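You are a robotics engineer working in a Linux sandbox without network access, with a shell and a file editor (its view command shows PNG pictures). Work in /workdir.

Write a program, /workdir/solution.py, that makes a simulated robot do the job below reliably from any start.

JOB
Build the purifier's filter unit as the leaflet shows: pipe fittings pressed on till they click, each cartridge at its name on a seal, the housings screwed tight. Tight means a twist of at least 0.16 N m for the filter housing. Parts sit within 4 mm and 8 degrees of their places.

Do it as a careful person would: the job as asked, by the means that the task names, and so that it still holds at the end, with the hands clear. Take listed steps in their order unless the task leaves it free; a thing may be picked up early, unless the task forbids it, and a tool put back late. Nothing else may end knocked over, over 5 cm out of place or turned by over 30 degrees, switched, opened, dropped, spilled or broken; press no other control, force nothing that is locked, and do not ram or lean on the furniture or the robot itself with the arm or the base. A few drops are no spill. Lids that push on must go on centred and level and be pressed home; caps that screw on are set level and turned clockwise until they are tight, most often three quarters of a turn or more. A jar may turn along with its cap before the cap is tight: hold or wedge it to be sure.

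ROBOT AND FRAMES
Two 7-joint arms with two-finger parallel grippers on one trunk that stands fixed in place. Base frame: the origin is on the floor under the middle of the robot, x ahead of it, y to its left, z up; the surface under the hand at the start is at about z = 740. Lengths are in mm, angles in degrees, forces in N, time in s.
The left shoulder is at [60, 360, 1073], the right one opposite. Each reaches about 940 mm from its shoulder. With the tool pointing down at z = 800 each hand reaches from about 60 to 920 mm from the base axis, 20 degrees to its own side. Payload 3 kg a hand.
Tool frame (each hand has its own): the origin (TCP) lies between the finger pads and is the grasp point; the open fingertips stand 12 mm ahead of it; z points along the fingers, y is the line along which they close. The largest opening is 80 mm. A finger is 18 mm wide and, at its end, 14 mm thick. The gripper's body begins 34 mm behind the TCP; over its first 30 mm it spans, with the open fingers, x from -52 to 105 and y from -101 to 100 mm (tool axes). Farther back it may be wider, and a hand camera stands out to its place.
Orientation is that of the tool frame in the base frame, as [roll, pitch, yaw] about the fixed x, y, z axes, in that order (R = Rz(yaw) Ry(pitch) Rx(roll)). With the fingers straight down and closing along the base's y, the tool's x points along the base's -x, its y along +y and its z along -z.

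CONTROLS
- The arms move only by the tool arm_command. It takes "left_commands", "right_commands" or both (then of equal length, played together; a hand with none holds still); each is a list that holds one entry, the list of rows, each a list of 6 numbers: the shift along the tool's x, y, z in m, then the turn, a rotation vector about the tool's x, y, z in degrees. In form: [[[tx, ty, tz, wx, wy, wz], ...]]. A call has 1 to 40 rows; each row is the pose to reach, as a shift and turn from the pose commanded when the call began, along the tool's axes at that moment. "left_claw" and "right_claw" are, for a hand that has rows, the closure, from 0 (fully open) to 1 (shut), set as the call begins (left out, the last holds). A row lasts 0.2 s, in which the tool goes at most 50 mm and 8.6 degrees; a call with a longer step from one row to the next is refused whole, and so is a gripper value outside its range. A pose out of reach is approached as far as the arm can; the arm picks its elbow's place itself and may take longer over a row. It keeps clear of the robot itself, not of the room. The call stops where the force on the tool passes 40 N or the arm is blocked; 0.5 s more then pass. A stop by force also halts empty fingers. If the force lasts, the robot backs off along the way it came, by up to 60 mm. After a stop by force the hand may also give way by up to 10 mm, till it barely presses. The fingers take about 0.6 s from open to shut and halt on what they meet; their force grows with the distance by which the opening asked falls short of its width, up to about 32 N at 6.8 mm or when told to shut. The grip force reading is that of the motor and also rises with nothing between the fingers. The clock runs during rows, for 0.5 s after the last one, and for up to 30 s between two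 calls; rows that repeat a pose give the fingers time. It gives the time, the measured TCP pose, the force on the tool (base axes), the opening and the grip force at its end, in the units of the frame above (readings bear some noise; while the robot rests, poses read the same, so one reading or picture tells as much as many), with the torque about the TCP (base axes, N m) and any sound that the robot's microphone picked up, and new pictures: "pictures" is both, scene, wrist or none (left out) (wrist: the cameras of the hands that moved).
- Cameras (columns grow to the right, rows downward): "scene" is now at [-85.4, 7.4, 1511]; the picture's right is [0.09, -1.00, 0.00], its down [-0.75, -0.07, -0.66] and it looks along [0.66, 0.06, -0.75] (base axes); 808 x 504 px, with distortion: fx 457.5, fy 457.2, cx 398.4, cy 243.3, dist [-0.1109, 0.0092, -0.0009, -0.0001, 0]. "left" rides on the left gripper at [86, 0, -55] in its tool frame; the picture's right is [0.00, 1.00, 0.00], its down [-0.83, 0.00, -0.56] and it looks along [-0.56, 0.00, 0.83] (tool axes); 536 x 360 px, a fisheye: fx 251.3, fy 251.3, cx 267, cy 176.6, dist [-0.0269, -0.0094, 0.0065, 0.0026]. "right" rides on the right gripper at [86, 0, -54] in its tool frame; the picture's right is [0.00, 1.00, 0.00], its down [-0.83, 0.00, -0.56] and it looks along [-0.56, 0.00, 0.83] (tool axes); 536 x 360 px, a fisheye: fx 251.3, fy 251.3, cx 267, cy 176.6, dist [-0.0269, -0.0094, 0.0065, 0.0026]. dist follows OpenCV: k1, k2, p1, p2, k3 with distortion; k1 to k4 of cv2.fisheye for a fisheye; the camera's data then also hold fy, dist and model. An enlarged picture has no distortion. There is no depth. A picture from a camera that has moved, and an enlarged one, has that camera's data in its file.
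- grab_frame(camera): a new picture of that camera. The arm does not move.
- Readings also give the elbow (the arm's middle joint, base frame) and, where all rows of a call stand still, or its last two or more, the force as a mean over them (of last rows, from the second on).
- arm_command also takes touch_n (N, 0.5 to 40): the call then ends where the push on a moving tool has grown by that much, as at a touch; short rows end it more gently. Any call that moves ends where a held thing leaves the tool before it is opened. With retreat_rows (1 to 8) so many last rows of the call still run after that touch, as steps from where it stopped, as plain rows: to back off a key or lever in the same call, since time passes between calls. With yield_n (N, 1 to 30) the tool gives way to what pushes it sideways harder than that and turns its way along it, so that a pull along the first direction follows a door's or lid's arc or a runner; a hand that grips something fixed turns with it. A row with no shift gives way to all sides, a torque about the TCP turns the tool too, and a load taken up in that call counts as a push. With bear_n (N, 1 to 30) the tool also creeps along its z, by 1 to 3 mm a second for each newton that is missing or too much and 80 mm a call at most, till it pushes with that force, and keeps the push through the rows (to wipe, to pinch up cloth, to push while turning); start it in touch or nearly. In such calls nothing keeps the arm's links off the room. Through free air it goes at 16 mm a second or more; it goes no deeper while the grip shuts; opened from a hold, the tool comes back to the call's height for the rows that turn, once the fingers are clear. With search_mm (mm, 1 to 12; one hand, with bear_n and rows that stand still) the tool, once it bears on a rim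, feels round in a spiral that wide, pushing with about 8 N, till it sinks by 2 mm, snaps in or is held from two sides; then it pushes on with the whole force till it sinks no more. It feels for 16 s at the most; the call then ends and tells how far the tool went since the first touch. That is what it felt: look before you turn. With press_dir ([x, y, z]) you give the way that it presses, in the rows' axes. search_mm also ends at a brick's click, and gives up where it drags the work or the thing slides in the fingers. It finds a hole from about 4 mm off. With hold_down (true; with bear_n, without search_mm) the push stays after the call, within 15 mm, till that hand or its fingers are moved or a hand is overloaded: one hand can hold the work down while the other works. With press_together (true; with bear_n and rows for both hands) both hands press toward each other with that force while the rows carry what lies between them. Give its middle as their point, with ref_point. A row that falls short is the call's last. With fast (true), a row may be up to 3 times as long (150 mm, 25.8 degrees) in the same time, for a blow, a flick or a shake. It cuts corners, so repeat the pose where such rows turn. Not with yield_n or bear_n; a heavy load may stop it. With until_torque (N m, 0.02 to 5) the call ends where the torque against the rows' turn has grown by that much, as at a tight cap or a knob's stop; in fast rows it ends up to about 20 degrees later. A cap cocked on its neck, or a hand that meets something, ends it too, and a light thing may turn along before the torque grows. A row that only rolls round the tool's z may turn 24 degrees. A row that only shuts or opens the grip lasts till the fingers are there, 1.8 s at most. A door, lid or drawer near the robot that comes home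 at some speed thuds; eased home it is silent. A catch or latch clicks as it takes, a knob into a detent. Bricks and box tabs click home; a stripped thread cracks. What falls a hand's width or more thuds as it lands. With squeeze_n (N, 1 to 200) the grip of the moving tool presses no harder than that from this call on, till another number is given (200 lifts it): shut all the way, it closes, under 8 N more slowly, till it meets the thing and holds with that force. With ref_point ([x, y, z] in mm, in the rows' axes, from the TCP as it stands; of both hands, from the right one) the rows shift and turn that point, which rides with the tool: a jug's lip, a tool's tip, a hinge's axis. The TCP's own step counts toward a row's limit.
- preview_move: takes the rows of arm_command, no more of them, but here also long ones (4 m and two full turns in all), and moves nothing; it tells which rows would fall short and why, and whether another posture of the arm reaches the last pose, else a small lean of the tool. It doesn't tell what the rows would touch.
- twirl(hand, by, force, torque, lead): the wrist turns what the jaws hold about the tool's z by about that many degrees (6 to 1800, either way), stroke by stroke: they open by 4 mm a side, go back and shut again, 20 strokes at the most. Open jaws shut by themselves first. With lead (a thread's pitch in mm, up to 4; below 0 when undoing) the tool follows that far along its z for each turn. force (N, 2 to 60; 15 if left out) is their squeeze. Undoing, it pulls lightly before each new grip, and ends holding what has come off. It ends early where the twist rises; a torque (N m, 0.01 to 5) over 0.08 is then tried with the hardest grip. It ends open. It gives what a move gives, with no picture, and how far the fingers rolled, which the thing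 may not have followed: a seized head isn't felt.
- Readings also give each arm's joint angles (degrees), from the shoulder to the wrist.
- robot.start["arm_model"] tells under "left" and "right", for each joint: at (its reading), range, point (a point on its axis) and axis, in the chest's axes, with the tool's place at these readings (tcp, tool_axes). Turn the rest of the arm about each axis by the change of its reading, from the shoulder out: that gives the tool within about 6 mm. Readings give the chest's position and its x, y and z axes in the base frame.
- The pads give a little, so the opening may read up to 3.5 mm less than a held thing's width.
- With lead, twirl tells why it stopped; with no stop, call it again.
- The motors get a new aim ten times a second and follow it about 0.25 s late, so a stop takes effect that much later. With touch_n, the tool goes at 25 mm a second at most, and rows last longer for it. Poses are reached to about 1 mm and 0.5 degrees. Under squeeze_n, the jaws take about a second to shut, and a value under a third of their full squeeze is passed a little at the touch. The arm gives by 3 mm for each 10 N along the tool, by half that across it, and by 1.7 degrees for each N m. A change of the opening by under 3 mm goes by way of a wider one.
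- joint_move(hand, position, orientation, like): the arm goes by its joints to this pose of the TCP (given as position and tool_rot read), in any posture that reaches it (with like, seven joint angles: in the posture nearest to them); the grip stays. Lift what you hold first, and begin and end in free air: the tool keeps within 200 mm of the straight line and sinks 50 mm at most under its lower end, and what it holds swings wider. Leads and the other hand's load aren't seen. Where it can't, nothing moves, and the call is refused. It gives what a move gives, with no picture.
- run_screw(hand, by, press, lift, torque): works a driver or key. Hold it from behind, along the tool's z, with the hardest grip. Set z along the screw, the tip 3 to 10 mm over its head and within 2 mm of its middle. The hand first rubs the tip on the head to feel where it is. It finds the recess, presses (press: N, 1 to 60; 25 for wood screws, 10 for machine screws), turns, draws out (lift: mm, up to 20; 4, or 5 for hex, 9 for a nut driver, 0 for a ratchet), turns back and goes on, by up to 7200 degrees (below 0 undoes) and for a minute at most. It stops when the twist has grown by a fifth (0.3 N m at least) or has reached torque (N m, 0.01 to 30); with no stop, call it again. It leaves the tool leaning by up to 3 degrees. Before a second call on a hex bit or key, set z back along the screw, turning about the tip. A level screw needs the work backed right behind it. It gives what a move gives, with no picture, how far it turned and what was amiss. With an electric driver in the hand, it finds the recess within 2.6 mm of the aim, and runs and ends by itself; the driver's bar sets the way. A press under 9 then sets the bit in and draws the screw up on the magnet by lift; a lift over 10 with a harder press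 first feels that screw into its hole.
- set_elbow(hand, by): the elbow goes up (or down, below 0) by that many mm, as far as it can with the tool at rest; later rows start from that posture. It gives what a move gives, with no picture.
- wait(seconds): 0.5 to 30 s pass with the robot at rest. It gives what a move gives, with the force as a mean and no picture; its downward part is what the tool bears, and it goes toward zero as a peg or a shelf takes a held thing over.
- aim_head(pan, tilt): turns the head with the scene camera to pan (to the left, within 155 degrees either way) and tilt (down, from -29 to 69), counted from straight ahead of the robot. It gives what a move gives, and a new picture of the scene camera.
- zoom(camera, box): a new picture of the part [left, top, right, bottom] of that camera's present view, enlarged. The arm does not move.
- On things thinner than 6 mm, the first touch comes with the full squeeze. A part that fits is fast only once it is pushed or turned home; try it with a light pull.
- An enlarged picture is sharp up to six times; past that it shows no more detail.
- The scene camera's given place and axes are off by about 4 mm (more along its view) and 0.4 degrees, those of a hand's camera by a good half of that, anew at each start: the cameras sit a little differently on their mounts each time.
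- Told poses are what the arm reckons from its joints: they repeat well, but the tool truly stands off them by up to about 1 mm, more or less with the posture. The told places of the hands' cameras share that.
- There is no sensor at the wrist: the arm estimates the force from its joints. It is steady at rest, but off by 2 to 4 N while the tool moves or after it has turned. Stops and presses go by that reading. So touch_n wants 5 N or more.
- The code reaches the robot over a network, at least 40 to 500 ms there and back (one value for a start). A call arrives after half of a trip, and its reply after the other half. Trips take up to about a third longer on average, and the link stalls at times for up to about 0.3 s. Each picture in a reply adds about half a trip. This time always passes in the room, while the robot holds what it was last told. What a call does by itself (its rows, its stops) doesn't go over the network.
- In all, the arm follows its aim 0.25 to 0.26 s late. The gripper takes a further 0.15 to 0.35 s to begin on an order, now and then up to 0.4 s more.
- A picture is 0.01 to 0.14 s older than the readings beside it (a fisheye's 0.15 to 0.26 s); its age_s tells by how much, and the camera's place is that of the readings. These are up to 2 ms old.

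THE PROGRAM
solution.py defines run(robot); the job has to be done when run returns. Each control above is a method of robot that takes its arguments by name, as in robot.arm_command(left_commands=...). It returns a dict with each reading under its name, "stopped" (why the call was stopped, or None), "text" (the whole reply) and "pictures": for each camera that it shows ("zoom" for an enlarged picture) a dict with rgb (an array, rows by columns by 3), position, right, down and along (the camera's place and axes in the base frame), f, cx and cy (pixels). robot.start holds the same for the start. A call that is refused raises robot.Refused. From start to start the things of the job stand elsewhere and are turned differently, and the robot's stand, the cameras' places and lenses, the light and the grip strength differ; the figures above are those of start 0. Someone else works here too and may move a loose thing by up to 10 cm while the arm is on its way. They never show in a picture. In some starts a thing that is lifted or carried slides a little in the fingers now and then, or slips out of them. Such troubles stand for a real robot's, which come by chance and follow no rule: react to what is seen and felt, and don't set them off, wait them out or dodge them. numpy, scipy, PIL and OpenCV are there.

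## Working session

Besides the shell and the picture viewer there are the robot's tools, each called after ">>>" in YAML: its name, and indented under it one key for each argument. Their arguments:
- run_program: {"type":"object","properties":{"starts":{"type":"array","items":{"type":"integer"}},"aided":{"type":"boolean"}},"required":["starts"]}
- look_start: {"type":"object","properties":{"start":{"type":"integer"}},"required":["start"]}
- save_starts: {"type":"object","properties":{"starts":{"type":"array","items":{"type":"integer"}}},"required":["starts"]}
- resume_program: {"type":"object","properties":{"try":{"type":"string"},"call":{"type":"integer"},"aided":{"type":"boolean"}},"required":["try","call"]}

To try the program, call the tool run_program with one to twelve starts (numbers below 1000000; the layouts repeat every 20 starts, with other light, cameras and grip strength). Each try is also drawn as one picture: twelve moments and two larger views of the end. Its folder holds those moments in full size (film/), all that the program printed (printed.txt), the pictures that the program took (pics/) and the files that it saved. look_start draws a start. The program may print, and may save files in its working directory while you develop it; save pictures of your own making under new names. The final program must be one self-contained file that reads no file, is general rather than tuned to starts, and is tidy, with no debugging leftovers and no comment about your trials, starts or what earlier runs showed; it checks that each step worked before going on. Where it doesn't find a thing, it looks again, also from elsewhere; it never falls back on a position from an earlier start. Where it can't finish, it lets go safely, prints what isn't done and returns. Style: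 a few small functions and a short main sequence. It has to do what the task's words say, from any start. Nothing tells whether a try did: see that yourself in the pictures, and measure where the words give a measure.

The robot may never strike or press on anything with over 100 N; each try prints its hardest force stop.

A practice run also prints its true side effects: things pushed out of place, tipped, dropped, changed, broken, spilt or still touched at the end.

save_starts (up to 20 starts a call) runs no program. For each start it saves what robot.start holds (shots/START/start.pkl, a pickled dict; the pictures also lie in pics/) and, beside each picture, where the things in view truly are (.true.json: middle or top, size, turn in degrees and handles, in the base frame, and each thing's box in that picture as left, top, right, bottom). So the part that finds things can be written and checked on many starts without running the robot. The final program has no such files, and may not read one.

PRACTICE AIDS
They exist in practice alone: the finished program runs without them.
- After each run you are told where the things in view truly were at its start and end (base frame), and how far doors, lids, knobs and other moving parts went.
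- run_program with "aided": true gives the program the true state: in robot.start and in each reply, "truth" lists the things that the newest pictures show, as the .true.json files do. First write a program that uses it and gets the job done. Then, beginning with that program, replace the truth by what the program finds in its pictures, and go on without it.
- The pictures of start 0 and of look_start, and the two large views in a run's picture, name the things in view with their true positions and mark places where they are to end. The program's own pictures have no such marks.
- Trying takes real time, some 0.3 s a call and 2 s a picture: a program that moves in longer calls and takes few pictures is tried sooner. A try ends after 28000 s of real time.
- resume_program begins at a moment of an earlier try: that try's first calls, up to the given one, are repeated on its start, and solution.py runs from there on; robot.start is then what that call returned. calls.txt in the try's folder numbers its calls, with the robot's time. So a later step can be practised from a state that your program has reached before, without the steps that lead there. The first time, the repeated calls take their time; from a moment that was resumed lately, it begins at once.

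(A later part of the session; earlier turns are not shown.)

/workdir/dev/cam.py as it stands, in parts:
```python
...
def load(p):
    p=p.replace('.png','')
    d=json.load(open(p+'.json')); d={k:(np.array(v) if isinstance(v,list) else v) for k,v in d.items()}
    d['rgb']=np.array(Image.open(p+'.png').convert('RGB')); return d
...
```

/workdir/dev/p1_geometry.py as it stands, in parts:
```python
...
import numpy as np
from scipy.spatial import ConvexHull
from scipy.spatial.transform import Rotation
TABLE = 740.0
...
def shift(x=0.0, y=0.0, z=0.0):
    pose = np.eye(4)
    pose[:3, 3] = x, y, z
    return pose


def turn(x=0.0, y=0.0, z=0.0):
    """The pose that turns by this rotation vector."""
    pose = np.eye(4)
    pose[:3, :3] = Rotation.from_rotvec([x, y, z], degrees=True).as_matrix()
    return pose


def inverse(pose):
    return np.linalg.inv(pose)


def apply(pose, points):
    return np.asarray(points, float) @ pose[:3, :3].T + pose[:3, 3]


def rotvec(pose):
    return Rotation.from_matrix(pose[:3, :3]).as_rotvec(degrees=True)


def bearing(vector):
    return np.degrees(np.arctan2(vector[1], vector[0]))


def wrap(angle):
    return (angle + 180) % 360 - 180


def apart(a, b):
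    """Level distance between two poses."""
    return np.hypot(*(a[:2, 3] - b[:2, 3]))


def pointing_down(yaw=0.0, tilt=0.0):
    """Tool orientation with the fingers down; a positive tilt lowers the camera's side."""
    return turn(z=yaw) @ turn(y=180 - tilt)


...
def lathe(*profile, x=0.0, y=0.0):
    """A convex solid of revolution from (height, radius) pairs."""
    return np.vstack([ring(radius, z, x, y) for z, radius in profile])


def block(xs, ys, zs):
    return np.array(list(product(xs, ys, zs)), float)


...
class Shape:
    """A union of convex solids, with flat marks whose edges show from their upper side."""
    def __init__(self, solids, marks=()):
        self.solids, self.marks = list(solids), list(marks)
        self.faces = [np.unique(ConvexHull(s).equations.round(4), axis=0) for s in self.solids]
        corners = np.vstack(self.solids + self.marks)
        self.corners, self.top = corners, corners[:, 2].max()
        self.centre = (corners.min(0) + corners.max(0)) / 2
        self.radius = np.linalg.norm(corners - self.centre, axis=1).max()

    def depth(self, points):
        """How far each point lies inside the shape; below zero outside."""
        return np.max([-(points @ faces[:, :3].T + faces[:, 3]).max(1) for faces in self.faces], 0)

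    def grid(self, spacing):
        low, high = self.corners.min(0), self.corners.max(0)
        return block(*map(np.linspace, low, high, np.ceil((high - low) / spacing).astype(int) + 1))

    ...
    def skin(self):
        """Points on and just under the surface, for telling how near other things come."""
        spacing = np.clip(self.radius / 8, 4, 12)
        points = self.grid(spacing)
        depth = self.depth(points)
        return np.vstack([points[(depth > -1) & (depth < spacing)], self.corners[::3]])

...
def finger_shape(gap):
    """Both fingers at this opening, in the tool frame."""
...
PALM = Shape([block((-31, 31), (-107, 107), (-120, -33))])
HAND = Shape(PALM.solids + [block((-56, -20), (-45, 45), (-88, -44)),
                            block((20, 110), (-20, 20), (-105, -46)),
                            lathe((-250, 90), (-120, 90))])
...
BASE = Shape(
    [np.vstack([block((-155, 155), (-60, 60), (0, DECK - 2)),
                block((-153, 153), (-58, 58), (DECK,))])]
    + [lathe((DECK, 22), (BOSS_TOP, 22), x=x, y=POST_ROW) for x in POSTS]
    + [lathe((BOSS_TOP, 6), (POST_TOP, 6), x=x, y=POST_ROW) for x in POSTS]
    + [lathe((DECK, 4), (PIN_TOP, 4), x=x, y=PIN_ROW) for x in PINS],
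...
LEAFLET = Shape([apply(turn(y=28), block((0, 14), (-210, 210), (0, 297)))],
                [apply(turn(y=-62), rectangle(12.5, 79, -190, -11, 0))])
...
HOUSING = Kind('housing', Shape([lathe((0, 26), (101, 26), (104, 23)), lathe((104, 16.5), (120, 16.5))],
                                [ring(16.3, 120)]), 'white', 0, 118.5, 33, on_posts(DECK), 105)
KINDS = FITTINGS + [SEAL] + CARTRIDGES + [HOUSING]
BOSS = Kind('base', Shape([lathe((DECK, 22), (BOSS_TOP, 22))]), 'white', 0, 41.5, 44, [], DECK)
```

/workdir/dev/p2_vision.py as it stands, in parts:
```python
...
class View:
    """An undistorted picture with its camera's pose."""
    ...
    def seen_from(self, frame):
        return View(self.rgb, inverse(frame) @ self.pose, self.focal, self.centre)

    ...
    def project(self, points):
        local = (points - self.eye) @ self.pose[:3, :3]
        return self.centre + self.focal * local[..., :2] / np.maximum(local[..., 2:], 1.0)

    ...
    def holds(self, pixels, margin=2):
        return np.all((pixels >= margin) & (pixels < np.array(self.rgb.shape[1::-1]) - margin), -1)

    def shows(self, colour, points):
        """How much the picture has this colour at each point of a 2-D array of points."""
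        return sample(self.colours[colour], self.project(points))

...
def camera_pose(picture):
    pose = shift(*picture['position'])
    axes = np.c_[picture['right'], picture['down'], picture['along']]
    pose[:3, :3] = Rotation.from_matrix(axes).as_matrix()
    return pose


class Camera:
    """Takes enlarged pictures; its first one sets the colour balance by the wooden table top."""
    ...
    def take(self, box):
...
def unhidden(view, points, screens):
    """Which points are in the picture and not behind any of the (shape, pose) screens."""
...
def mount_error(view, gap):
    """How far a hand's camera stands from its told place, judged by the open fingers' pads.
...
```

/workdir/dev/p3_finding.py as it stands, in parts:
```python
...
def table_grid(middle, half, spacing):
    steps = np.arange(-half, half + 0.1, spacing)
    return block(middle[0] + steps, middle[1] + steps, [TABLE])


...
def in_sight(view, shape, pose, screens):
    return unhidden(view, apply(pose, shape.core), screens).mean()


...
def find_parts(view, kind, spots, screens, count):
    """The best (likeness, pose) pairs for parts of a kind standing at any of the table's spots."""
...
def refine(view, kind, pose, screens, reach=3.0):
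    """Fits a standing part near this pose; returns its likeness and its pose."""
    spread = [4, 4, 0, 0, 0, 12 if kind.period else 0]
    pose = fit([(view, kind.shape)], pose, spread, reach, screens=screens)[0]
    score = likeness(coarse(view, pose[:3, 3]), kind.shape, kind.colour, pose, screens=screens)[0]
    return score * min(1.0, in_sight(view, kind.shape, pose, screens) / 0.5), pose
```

```bash
cd /workdir; cat > dev/p4_world.py <<'E'


# ---------------------------------------------------------------- what stands where

@dataclass(eq=False)
class Part:
    """A part with its pose; once it is fitted, also with its seat in the base's frame."""
    kind: Kind
    pose: np.ndarray
    seat: np.ndarray = None


def overlap(shape, pose, other, place):
    """How deep the first shape reaches into the other; below zero if they stand apart."""
    points = apply(inverse(place) @ pose, shape.skin)
    near = np.all((points > other.low - 30) & (points < other.high + 30), 1)
    return other.depth(points[near]).max(initial=-30.0)


class World:
    """The base, the leaflet and the parts as they were last seen, and the table around them."""

    def __init__(self, base, leaflet):
        self.base, self.leaflet, self.parts = base, leaflet, []
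        self.spots = table_grid(base[:3, 3], 600, 10)
        self.clear = np.ones(len(self.spots), bool)

    def loose(self, kind=None):
        return [part for part in self.parts if part.seat is None and kind in (None, part.kind)]

    def things(self, *but):
        return [(BASE, self.base), (LEAFLET, self.leaflet)] + [
            (part.kind.shape, part.pose) for part in self.parts if part not in but]

    def missing(self):
        return [kind for kind in KINDS
                if sum(part.kind is kind for part in self.parts) < len(kind.seats)]

    def move_base(self, pose):
        self.base = pose
        for part in self.parts:
            if part.seat is not None:
                part.pose = pose @ part.seat

    def map_table(self, view):
        """Marks the stretch of table around the base that bears nothing but the known things."""
        side = int(len(self.spots) ** 0.5)
        bare = view.shows('wood', self.spots[:, None])[:, 0] > 0.5
        covered = view.holds(view.project(self.spots)) & ~unhidden(view, self.spots, self.things())
        known = ndimage.binary_dilation(covered.reshape(side, side)) | bare.reshape(side, side)
        patches = ndimage.label(ndimage.binary_opening(known, iterations=2))[0]
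        self.clear = (patches == patches[side // 2, side // 2]).ravel()

    def is_clear(self, points):
        side = int(len(self.spots) ** 0.5)
        cells = np.clip(np.round((points - self.spots[0])[:, :2] / 10), 0, side - 1).astype(int)
        return self.clear[cells @ [side, 1]]

    def discover(self, view, screens):
        """Adds those of the missing parts that this view shows."""
        spots = table_grid(self.base[:3, 3], 520, 2.5)
        spots = spots[self.is_clear(spots) & view.holds(view.project(spots + [0, 0, 20]), -40)]
        spots = spots[BASE.depth(apply(inverse(self.base), spots + [0, 0, 10])) < -8]
        for enough in (0.66, 0.58) if len(spots) else ():
            known = self.things() + screens
            found = [(score, Part(kind, pose)) for kind in self.missing()
                     for score, pose in find_parts(view, kind, spots, known, len(kind.seats) + 3)]
            for score, part in sorted(found, key=lambda entry: -entry[0]):
                shape, pose = part.kind.shape, part.pose
                if (score > enough and part.kind in self.missing()
                        and in_sight(view, shape, pose, self.things() + screens) > 0.4
                        and max(overlap(shape, pose, *thing) for thing in self.things()) < 1):
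                    self.parts.append(part)

    def review(self, view, screens):
        """Corrects the loose parts that this view must show, and forgets those that it doesn't."""
        for part in self.loose():
            others = self.things(part) + screens
            if in_sight(view, part.kind.shape, part.pose, others) > 0.7:
                spots = table_grid(part.pose[:3, 3], 15, 2.5)
                found = find_parts(view, part.kind, spots, others, 1)
                found.append(refine(view, part.kind, part.pose, others))
                score, part.pose = max(found, key=lambda entry: entry[0])
                if score < 0.45:
                    self.parts.remove(part)
        if self.missing():
            self.discover(view, screens)
E
cat > dev/p5_arm.py <<'E'


# ---------------------------------------------------------------- the arms

class Setback(Exception):
    """A step did not work out; the work goes on after a new look."""


def raised(pose, height):
    """The pose moved straight up or down to this height."""
    return shift(z=height - pose[2, 3]) @ pose


def rows_from(start, poses):
    """The poses as command rows, each turn counted on from the one before."""
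    rows, last = [], np.zeros(3)
    for step in (inverse(start) @ pose for pose in poses):
        short = rotvec(step)
        long = short * (1 - 360 / max(np.linalg.norm(short), 1e-6))
        last = min(short, long, key=lambda way: np.linalg.norm(way - last))
        rows.append([*(step[:3, 3] / 1000), *last])
    return np.round(rows, 6).tolist()


class Arm:
    def __init__(self, robot, side):
        self.robot, self.side, self.reply = robot, side, robot.start
        self.outward = 1 if side == 'left' else -1
        self.shoulder = np.array([60, 360 * self.outward, 1073])
        self.home = shift(330, 560 * self.outward, 1050) @ pointing_down()
        self.camera = Camera(robot, side)
        self.eye = inverse(self.pose) @ camera_pose(self.camera.lens)

    @property
    def pose(self):
        pose = shift(*self.reply[self.side + '_position'])
        angles = self.reply[self.side + '_tool_rot']
        pose[:3, :3] = Rotation.from_euler('xyz', angles, degrees=True).as_matrix()
        return pose

    @property
    def gap(self):
        return self.reply[self.side + '_finger_gap']

    def screens(self):
        return [(finger_shape(round(self.gap)), self.pose), (PALM, self.pose)]

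    def wrist(self, pose):
        """Where the wrist stands for this tool pose."""
        axis = pose[:3, 2]
        point = pose[:3, 3] - 207 * axis
        out = np.cross(axis, np.cross(point - self.shoulder, axis))
        return point - 88 * out / np.linalg.norm(out)

    def stretch(self, pose):
        return np.linalg.norm(self.wrist(pose) - self.shoulder)

    def middle_yaw(self, pose):
        """The yaw that leaves the last joint in the middle of its range at this place."""
        return bearing(pose[:3, 3] - self.shoulder) - 45 * self.outward

    def twist(self, pose):
        return wrap(bearing(pose[:3, 1]) - 90 - self.middle_yaw(pose))

    def reaches(self, pose, spare=0):
        return 280 < self.stretch(pose) < 708 - spare and abs(self.twist(pose)) < 148

    def path(self, start, end, step, angle=7.5):
        """Evenly spaced poses up to the end, turning the way round that the wrist allows."""
        first, last = (self.middle_yaw(pose) + self.twist(pose) for pose in (start, end))
        lean = rotvec(inverse(turn(z=-first) @ start) @ turn(z=-last) @ end)
        way = end[:3, 3] - start[:3, 3]
        count = max(np.linalg.norm(way) / step, (abs(last - first) + np.linalg.norm(lean)) / angle)
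        poses = []
        for share in np.linspace(0, 1, int(count) + 2)[1:]:
            poses.append(turn(z=share * (last - first)) @ start @ turn(*(share * lean)))
            poses[-1][:3, 3] = start[:3, 3] + share * way
        return poses

    def can_follow(self, waypoints):
        """Asks the robot whether the arm could go through these poses."""
        poses = [pose for start, end in zip([self.pose] + waypoints, waypoints)
                 for pose in self.path(start, end, 500, 60)]
        reply = self.robot.preview_move(**{self.side + '_commands': [rows_from(self.pose, poses)]})
        return 'every row is in reach' in reply['text']

    def follow(self, poses, gap=None, **options):
        """Goes through the poses; returns why the arm stopped early, or None."""
        if gap is not None:
            options[self.side + '_claw'] = float(np.clip(1 - gap / 80, 0, 1))
        for first in range(0, len(poses), 24):
            rows = rows_from(self.pose, poses[first:first + 24])
            self.reply = self.robot.arm_command(**{self.side + '_commands': [rows]}, **options)
            if self.reply['stopped']:
                break
        return self.reply['stopped']

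    def go(self, *waypoints, step=45, **options):
        """Goes through the waypoints and makes sure that it got there."""
        for _ in range(2):
            poses = [pose for start, end in zip((self.pose,) + waypoints, waypoints)
                     for pose in self.path(start, end, step)]
            if self.follow(poses + poses[-1:], **options):
                raise Setback(self.reply['stopped'])
            waypoints, miss = waypoints[-1:], inverse(self.pose) @ waypoints[-1]
            if np.linalg.norm(miss[:3, 3]) < 2 and np.linalg.norm(rotvec(miss)) < 1.5:
                return
        raise Setback('the arm fell short')

    def feel(self, goal, force=7):
        """Goes slowly toward the goal until it touches something; says whether it did."""
        return bool(self.follow(self.path(self.pose, goal, 5), touch_n=force))

    def press(self, force, rows=6, **options):
        """Pushes straight down with this force."""
        down = (-self.pose[2, :3]).tolist()
        return self.follow([self.pose] * rows, bear_n=force, press_dir=down, **options)

    def set_gap(self, gap):
        self.follow([self.pose], gap=gap)

    def look(self, point, radius):
        """An enlarged picture of all within this radius of a point."""
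        lens, local = self.camera.lens, apply(inverse(self.pose @ self.eye), point)
        off = np.hypot(*local[:2]) + 1e-6
        middle = (lens['cx'], lens['cy']) + lens['f'] * np.arctan2(off, local[2]) * local[:2] / off
        half = np.clip(lens['f'] * np.arctan(radius / np.linalg.norm(local)), 45, 150)
        middle = np.clip(middle, half, np.array(lens['rgb'].shape[1::-1]) - half)
        return self.camera.take(np.r_[middle - half, middle + half])

    def calibrate(self):
        """Finds the camera's true place on the open hand; returns the wide view that it used."""
        view = self.look(apply(self.pose, [10, 0, 12]), 70)
        error = mount_error(view.seen_from(self.pose), 80)
        self.camera.error = shift(*(error @ self.eye[:3, :3]))
        return View(view.rgb, view.pose @ self.camera.error, view.focal, view.centre)
E
cat > dev/p6_planning.py <<'E'


# ---------------------------------------------------------------- choosing grasps and ways

TILTS = (0, 15, -15, 30, -30, 42, -42)
FINGER_ROOM, MARGIN, BLOCKED = 12, 3, 100
FOREARM = Shape([lathe((-70, 40), (-35, 72), (35, 72), (70, 40))])


@dataclass
class Stance:
    """A tool pose for gripping a part, with its cost and the loose parts that are in its way."""
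    cost: float = np.inf
    tool: np.ndarray = None
    blockers: list = ()


@dataclass
class Plan:
    """How one arm takes a part to a goal: the grip is the tool's pose in the part's frame."""
    cost: float = np.inf
    arm: Arm = None
    part: Part = None
    grip: np.ndarray = None
    goal: np.ndarray = None
    blockers: list = ()


def grip_pose(kind, yaw, tilt):
    """The tool in the frame of the part that it grips, the fingertips clear of the part's ledge."""
    tips = 12 * np.cos(np.radians(tilt)) + 9 * np.sin(np.radians(abs(tilt)))
    return shift(z=max(kind.grip_height, kind.ledge + tips + 1.5)) @ pointing_down(yaw, tilt)


def hover_height(world, tool, hanging=12):
    """The height from which the hand, and what hangs so far below it, pass over every part."""
    tallest = max([TABLE + HOUSING.shape.top] + [p.pose[2, 3] + p.kind.shape.top for p in world.parts])
    return tallest + 18 + max(hanging, -(HAND.corners @ tool[2, :3]).min())


def room(arm, tool, gap, shape, pose):
    """How far a thing stays from the arm's fingers, hand and forearm."""
    wrist = arm.wrist(tool)
    inward = (arm.shoulder - wrist) / arm.stretch(tool)
    limbs = [(finger_shape(gap), tool), (HAND, tool)]
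    limbs += [(FOREARM, shift(*(wrist + inward * along))) for along in (0, 90, 180)
              if wrist[2] < pose[2, 3] + shape.top + 90]
    return -max(overlap(shape, pose, *limb) for limb in limbs)


def rate(world, arm, tool, part):
    """The stance at this tool pose; it costs more the closer it comes to things and limits."""
    if not (arm.reaches(tool) and arm.reaches(raised(tool, hover_height(world, tool, part.kind.grip_height)))):
        return Stance()
    gap = part.kind.grip_width + FINGER_ROOM
    hand = np.vstack([apply(tool, shape.skin[::4]) for shape in (finger_shape(gap), PALM)])
    if apply(tool, HAND.corners)[:, 2].min() < TABLE + 5:
        return Stance()
    strange = np.clip(1 - (hand[:, 2] - TABLE) / 150, 0, 1) @ ~world.is_clear(hand) / len(hand)
    cost = 400 * strange + 4 * (arm.twist(tool) / 100) ** 2 + 0.2 * max(0, arm.stretch(tool) - 660)
    fixed = [thing for thing in world.things(*world.loose()) if part.kind is not BOSS or thing[0] is not BASE]
    rooms = [room(arm, tool, gap, *thing) for thing in fixed if apart(thing[1], tool) < 450]
    if min(rooms, default=30) < MARGIN:
        return Stance()
    blockers = []
    for other in world.loose():
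        if other is not part and apart(other.pose, tool) < 450:
            rooms.append(room(arm, tool, gap, other.kind.shape, other.pose))
            if rooms[-1] < MARGIN:
                blockers.append(other)
    cost += BLOCKED * len(blockers) + 1.5 * (18 - np.clip(min(rooms, default=30), MARGIN, 18))
    return Stance(cost, tool, blockers)


def cheapest(options, default):
    return min(options, key=lambda option: option.cost, default=default)


def plan_move(world, arms, part, goals, tilts=TILTS, approve=lambda plan: True):
    """The cheapest way for one arm to take the part to one of the goals."""
    kind, plans = part.kind, []
    for tilt in tilts:
        if cheapest(plans, Plan()).cost < abs(tilt):
            break
        grips = [grip_pose(kind, yaw, tilt) for yaw in range(0, 360, 180 if kind.period else 15)]
        if overlap(kind.shape, np.eye(4), HAND, grips[0]) > -MARGIN:
            continue
        for arm in arms:
            picks = [(rate(world, arm, part.pose @ grip, part), grip) for grip in grips]
            picks = [(pick, grip) for pick, grip in picks if pick.cost < np.inf]
            for pick, grip in sorted(picks, key=lambda entry: entry[0].cost)[:2 if kind.period else 1]:
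                ends = [goal @ turn(z=yaw) for goal in goals for yaw in range(0, 360, kind.period or 15)]
                place = cheapest((rate(world, arm, end @ grip, part) for end in ends), Stance())
                if place.cost < np.inf:
                    cost = pick.cost + place.cost + abs(tilt) + 0.03 * apart(pick.tool, place.tool)
                    plans.append(Plan(cost, arm, part, grip, place.tool @ inverse(grip),
                                      pick.blockers + place.blockers))
    return sorted(plans, key=lambda plan: plan.cost)


def free_spots(world, arms, part, avoid=()):
    """A few poses on bare table that both arms reach, as far as can be from all other things."""
    side = int(len(world.spots) ** 0.5)
    space = 10 * ndimage.distance_transform_edt(world.clear.reshape(side, side)).ravel()
    taken = [(apply(pose, shape.skin), shape.top) for shape, pose in world.things(part) + list(avoid)]
    for points, top in taken:
        away = cKDTree(points[:, :2]).query(world.spots[:, :2])[0]
        space = np.minimum(space, away + (25 if top < 40 else 0))
    far = np.max([np.hypot(*(world.spots - arm.shoulder)[:, :2].T) for arm in arms], 0)
    merit = np.minimum(space, 140) - 0.5 * np.maximum(far - 690, 0)
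    merit[(space < part.kind.shape.high[0] + 42) | (world.spots[:, 0] < 320)] = -np.inf
    poses = []
    while len(poses) < 3 and merit.max() > -np.inf:
        best = world.spots[merit.argmax()]
        poses.append(shift(*best))
        merit[np.linalg.norm(world.spots - best, axis=1) < 90] = -np.inf
    yaws = range(0, part.kind.period or 1, 45)
    return [pose @ turn(z=yaw) for pose in poses for yaw in yaws]


def route(world, arm, start, goal, load=None):
    """Waypoints from one raised pose to another, higher up if the leaflet is in the way."""
    for height in (0, 1000, 1060, 1130, 1200):
        ends = [raised(pose, max(pose[2, 3], height)) for pose in (start, goal)]
        poses = arm.path(*ends, 30, 15)
        rooms = [room(arm, pose, 80, LEAFLET, world.leaflet) for pose in poses[:-1]]
        if load:
            rooms += [-overlap(load[0], pose @ load[1], LEAFLET, world.leaflet) for pose in poses]
        if min(rooms, default=30) > 8:
            break
    return ends + [goal] if height else [goal]
E
python3 - <<'E'
s=open('/workdir/dev/p1_geometry.py').read()
s=s.replace("from scipy.spatial import ConvexHull","from scipy import ndimage\nfrom scipy.spatial import ConvexHull, cKDTree")
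s=s.replace('''        corners = np.vstack(self.solids + self.marks)
        self.corners, self.top = corners, corners[:, 2].max()
        self.centre = (corners.min(0) + corners.max(0)) / 2
        self.radius = np.linalg.norm(corners - self.centre, axis=1).max()
''','''        self.corners = np.vstack(self.solids)
        self.low, self.high = self.corners.min(0), self.corners.max(0)
        self.centre, self.top = (self.low + self.high) / 2, self.high[2]
        self.radius = np.linalg.norm(self.corners - self.centre, axis=1).max()
''').replace('''        low, high = self.corners.min(0), self.corners.max(0)
        return block(*map(np.linspace, low, high, np.ceil((high - low) / spacing).astype(int) + 1))''','''        counts = np.ceil((self.high - self.low) / spacing).astype(int) + 1
        return block(*map(np.linspace, self.low, self.high, counts))''')
s=s.replace("return np.array(list(product(xs, ys, zs)), float)","return np.stack(np.meshgrid(xs, ys, zs, indexing='ij'), -1).reshape(-1, 3).astype(float)")
open('/workdir/dev/p1_geometry.py','w').write(s)
E
grep -h -A12 "^5 \|^6 " runs/005_start0/calls.txt | head -20; grep -h -o "'stopped[^']*'\|stopped: [^']*" runs/*/printed.txt | sort | uniq -c | head; sed -n 1,40p dev/e3.py
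```

```text
5 6.6 s arm_command
6 7.5 s arm_command
7 8.3 s arm_command
8 9.2 s arm_command
9 10.1 s arm_command
10 12.0 s arm_command
11 13.0 s arm_command
12 14.5 s arm_command
13 14.6 s zoom
14 18.4 s arm_command
15 19.8 s arm_command
16 20.6 s arm_command
17 21.5 s arm_command
18 21.7 s zoom
      2 'stopped'
def run(robot):
    b=Bot(robot); h='left'
    b.move('right',[400,-400,1020])
    pick(b,h,[426,12],768,24,30)
    see(b,h,b.pose(h)[0]+[0,0,-15],60)
    R=down(-90)
    b.move(h,[639,87,930],R); exact(b,h,[639,87,812],R); b.brief(h,'over')
    see(b,h,[639,87,785],60)
    for i in range(14):
        b.move(h,b.pose(h)[0]+[0,0,-2],hold=2); b.brief(h,'dn')
        if b.last['left_wrist_force'][2]>28 or b.last['stopped']: break
    see(b,h,[639,87,785],60)
    b.move(h,claw=claw(30),hold=3); b.brief(h,'open')
    b.move(h,[639,87,930])
    pick(b,h,[470,-103],768,-95,30)
    b.move(h,[639,13,930],R); exact(b,h,[639+1.5,13+1.0,812],R); b.brief(h,'over')
    b.move(h,b.pose(h)[0]+[0,0,-20],step=2,touch_n=6); b.brief(h,'touch')
    b.move(h,hold=8,bear_n=25); b.brief(h,'bear')
    see(b,h,[639,13,785],60)
    b.move(h,claw=claw(30),hold=3); b.brief(h,'open')
    b.move(h,[639,13,930])
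    # seal
    pick(b,h,[479,130],753,0,45)
    see(b,h,b.pose(h)[0]+[0,0,-7],60)
    R=down(0)
    b.move(h,[705,124,930],R); exact(b,h,[705,124,828],R); b.brief(h,'over')
    see(b,h,[705,124,808],60)
    b.move(h,[705,124,785],step=4,touch_n=6); b.brief(h,'touch')
    b.move(h,claw=claw(45),hold=3); b.brief(h,'open')
    b.move(h,[705,124,930])
    pick(b,h,[583,84],803,0,55)
    b.move(h,[705,124,930],R); exact(b,h,[705,124,880],R); b.brief(h,'over')
    see(b,h,[705,124,830],80)
    b.move(h,[705,124,840],step=4,touch_n=6); b.brief(h,'touch')
    b.move(h,claw=claw(55),hold=3); b.brief(h,'open')
    b.move(h,[705,124,930])
    pick(b,h,[653,265],852,0,55)
    b.move(h,[653,265,1000],R);b.move(h,[705,124,1000],R); exact(b,h,[705,124,980],R); b.brief(h,'over')
    see(b,h,[705,124,900],90)
    b.move(h,[705,124,870],step=5,touch_n=6); b.brief(h,'touch')
```

```bash
cd /workdir; cut -c1-260 runs/005_start0/printed.txt | grep -v "^dn\|^up\|^at" | head -32; grep -h "heard" runs/005_start0/printed.txt | head -3 | cut -c1-300; sed -n 1,30p dev/e5.py | grep -n "bear\|until" ; grep -n "bear\|until" dev/e5.py
```

```text
shut t 12.0 [426.2, 12.2, 767.4] [-179.9, -0.3, -155.7] F [-1.1, -0.5, -1.5] M [0.13, -0.1, -0.21] gap 11.6 31.8 None []
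over t 21.5 [639.1, 86.5, 812.8] [179.9, -0.3, 89.9] F [1.1, 1.2, -3.4] M [-0.23, 0.02, 0.15] gap 11.6 31.8 None []
open t 42.4 [640.2, 86.3, 795.6] [179.6, -0.5, 90.0] F [1.1, 3.5, -2.7] M [-0.54, 0.0, 0.04] gap 29.6 0.0 None []
shut t 54.8 [469.4, -102.8, 768.9] [-179.6, 0.4, 85.0] F [1.0, 3.3, -3.7] M [-0.28, 0.08, 0.05] gap 11.6 32.6 None []
over t 62.2 [641.1, 14.4, 812.2] [-179.9, 0.0, 89.9] F [0.3, 1.6, -3.6] M [-0.24, -0.04, 0.06] gap 11.4 31.9 None []
touch t 64.1 [641.2, 13.4, 805.0] [-179.8, 0.0, 89.9] F [-0.5, 0.9, 0.9] M [-0.17, 0.06, 0.05] gap 11.4 32.1 stopped in row 6 (left hand): the force on the tool changed by as much as was asked; the commanded pose now lies on the row's line, as far along as the
bear t 66.5 [640.7, 13.4, 797.4] [179.6, 0.2, 90.0] F [-9.4, 5.0, 25.6] M [-0.22, 0.1, 0.14] gap 11.4 32.1 None ['heard: snap']
open t 69.5 [640.4, 13.5, 797.5] [179.2, 0.3, 90.0] F [0.5, 0.3, 1.0] M [0.02, 0.15, 0.03] gap 30.4 0.0 None []
shut t 82.9 [478.7, 130.0, 752.9] [-179.9, 0.3, 180.0] F [-1.2, -1.8, 1.3] M [0.32, -0.1, -0.18] gap 27.0 31.8 None ['stops so far: 1, the hardest at 40 N']
over t 90.7 [704.9, 124.1, 828.0] [-179.8, -0.3, 180.0] F [-0.1, -2.8, 2.7] M [0.36, 0.03, -0.14] gap 27.0 31.7 None ['stops so far: 1, the hardest at 40 N']
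touch t 93.8 [705.3, 123.7, 792.8] [-179.9, -0.3, 180.0] F [-0.4, 1.3, 0.3] M [-0.07, 0.03, 0.03] gap 27.0 32.0 stopped in row 11 (left hand): the force on the tool changed by as much as was asked; the commanded pose now lies on the row's line, as far along as
open t 95.7 [705.3, 123.7, 792.9] [-180.0, -0.3, -179.9] F [-1.1, 1.0, 0.4] M [-0.11, 0.0, 0.04] gap 45.0 0.1 None ['stops so far: 1, the hardest at 40 N']
shut t 105.4 [583.4, 84.1, 802.6] [-180.0, -0.1, 179.6] F [-0.3, 1.6, 0.5] M [-0.24, -0.03, 0.04] gap 35.5 31.9 None ['stops so far: 1, the hardest at 40 N']
over t 112.2 [705.3, 123.5, 879.8] [-180.0, 0.0, 179.8] F [-0.7, 1.5, -1.5] M [-0.3, -0.04, -0.03] gap 35.5 32.1 None ['stops so far: 1, the hardest at 40 N']
touch t 115.0 [705.6, 124.2, 852.9] [-180.0, 0.4, -180.0] F [2.2, -2.0, 1.2] M [0.22, -0.21, 0.14] gap 35.5 32.7 stopped in row 9 (left hand): the force on the tool changed by as much as was asked; the commanded pose now lies on the row's line, as far along as
open t 116.8 [704.6, 124.4, 853.0] [-179.9, -0.1, -180.0] F [0.7, -1.6, 1.8] M [0.23, 0.11, 0.09] gap 55.5 0.1 None ['stops so far: 1, the hardest at 40 N']
shut t 128.0 [654.0, 263.6, 856.5] [-179.6, 0.4, -179.7] F [0.0, -2.1, 8.3] M [0.14, -0.2, 0.05] gap 33.1 31.1 None ['stops so far: 1, the hardest at 40 N']
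over t 135.0 [705.9, 123.3, 981.0] [180.0, 0.3, 180.0] F [1.5, -0.1, 0.0] M [0.07, 0.1, -0.13] gap 33.1 30.9 None ['stops so far: 1, the hardest at 40 N']
touch t 139.8 [704.6, 124.7, 896.1] [179.9, 0.4, 180.0] F [-0.8, 0.4, 0.2] M [-0.01, -0.15, 0.03] gap 33.1 30.7 stopped in row 20 (left hand): the force on the tool changed by as much as was asked; the commanded pose now lies on the row's line, as far along as
twirl t 160.2 [706.9, 124.3, 894.0] [180.0, 0.0, -0.1] F [0.3, 2.9, -2.0] M [-0.39, 0.01, 0.35] gap 50.9 0.1 None ['stops so far: 1, the hardest at 40 N', 'fingers rolled: 360.0', 'strokes: 3']
twirl t 189.8 [706.1, 124.6, 891.4] [179.9, 0.3, -0.3] F [0.3, 2.6, -2.0] M [-0.36, 0.09, 0.31] gap 50.9 0.1 None ['stops so far: 1, the hardest at 40 N', 'fingers rolled: 360.0', 'strokes: 3']
twirl t 219.5 [705.5, 124.6, 888.9] [-179.7, 0.5, 0.0] F [-0.4, 2.1, -1.8] M [-0.28, -0.18, 0.44] gap 50.9 0.0 None ['stops so far: 1, the hardest at 40 N', 'fingers rolled: 360.0', 'strokes: 3']
dn t 33.1 [640.2, 86.4, 795.7] [179.9, -0.6, 90.1] F [6.4, 1.2, 0.4] M [0.01, 0.13, 0.1] gap 11.6 32.0 None ['heard: snap']
bear t 66.5 [640.7, 13.4, 797.4] [179.6, 0.2, 90.0] F [-9.4, 5.0, 25.6] M [-0.22, 0.1, 0.14] gap 11.4 32.1 None ['heard: snap']
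24:            r=roll(b,h,280,bear_n=6,until_torque=0.25); b.brief(h,'stroke')
24:            r=roll(b,h,280,bear_n=6,until_torque=0.25); b.brief(h,'stroke')
43:            r=roll(b,h,280,bear_n=6,until_torque=0.25); b.brief(h,'stroke')
```

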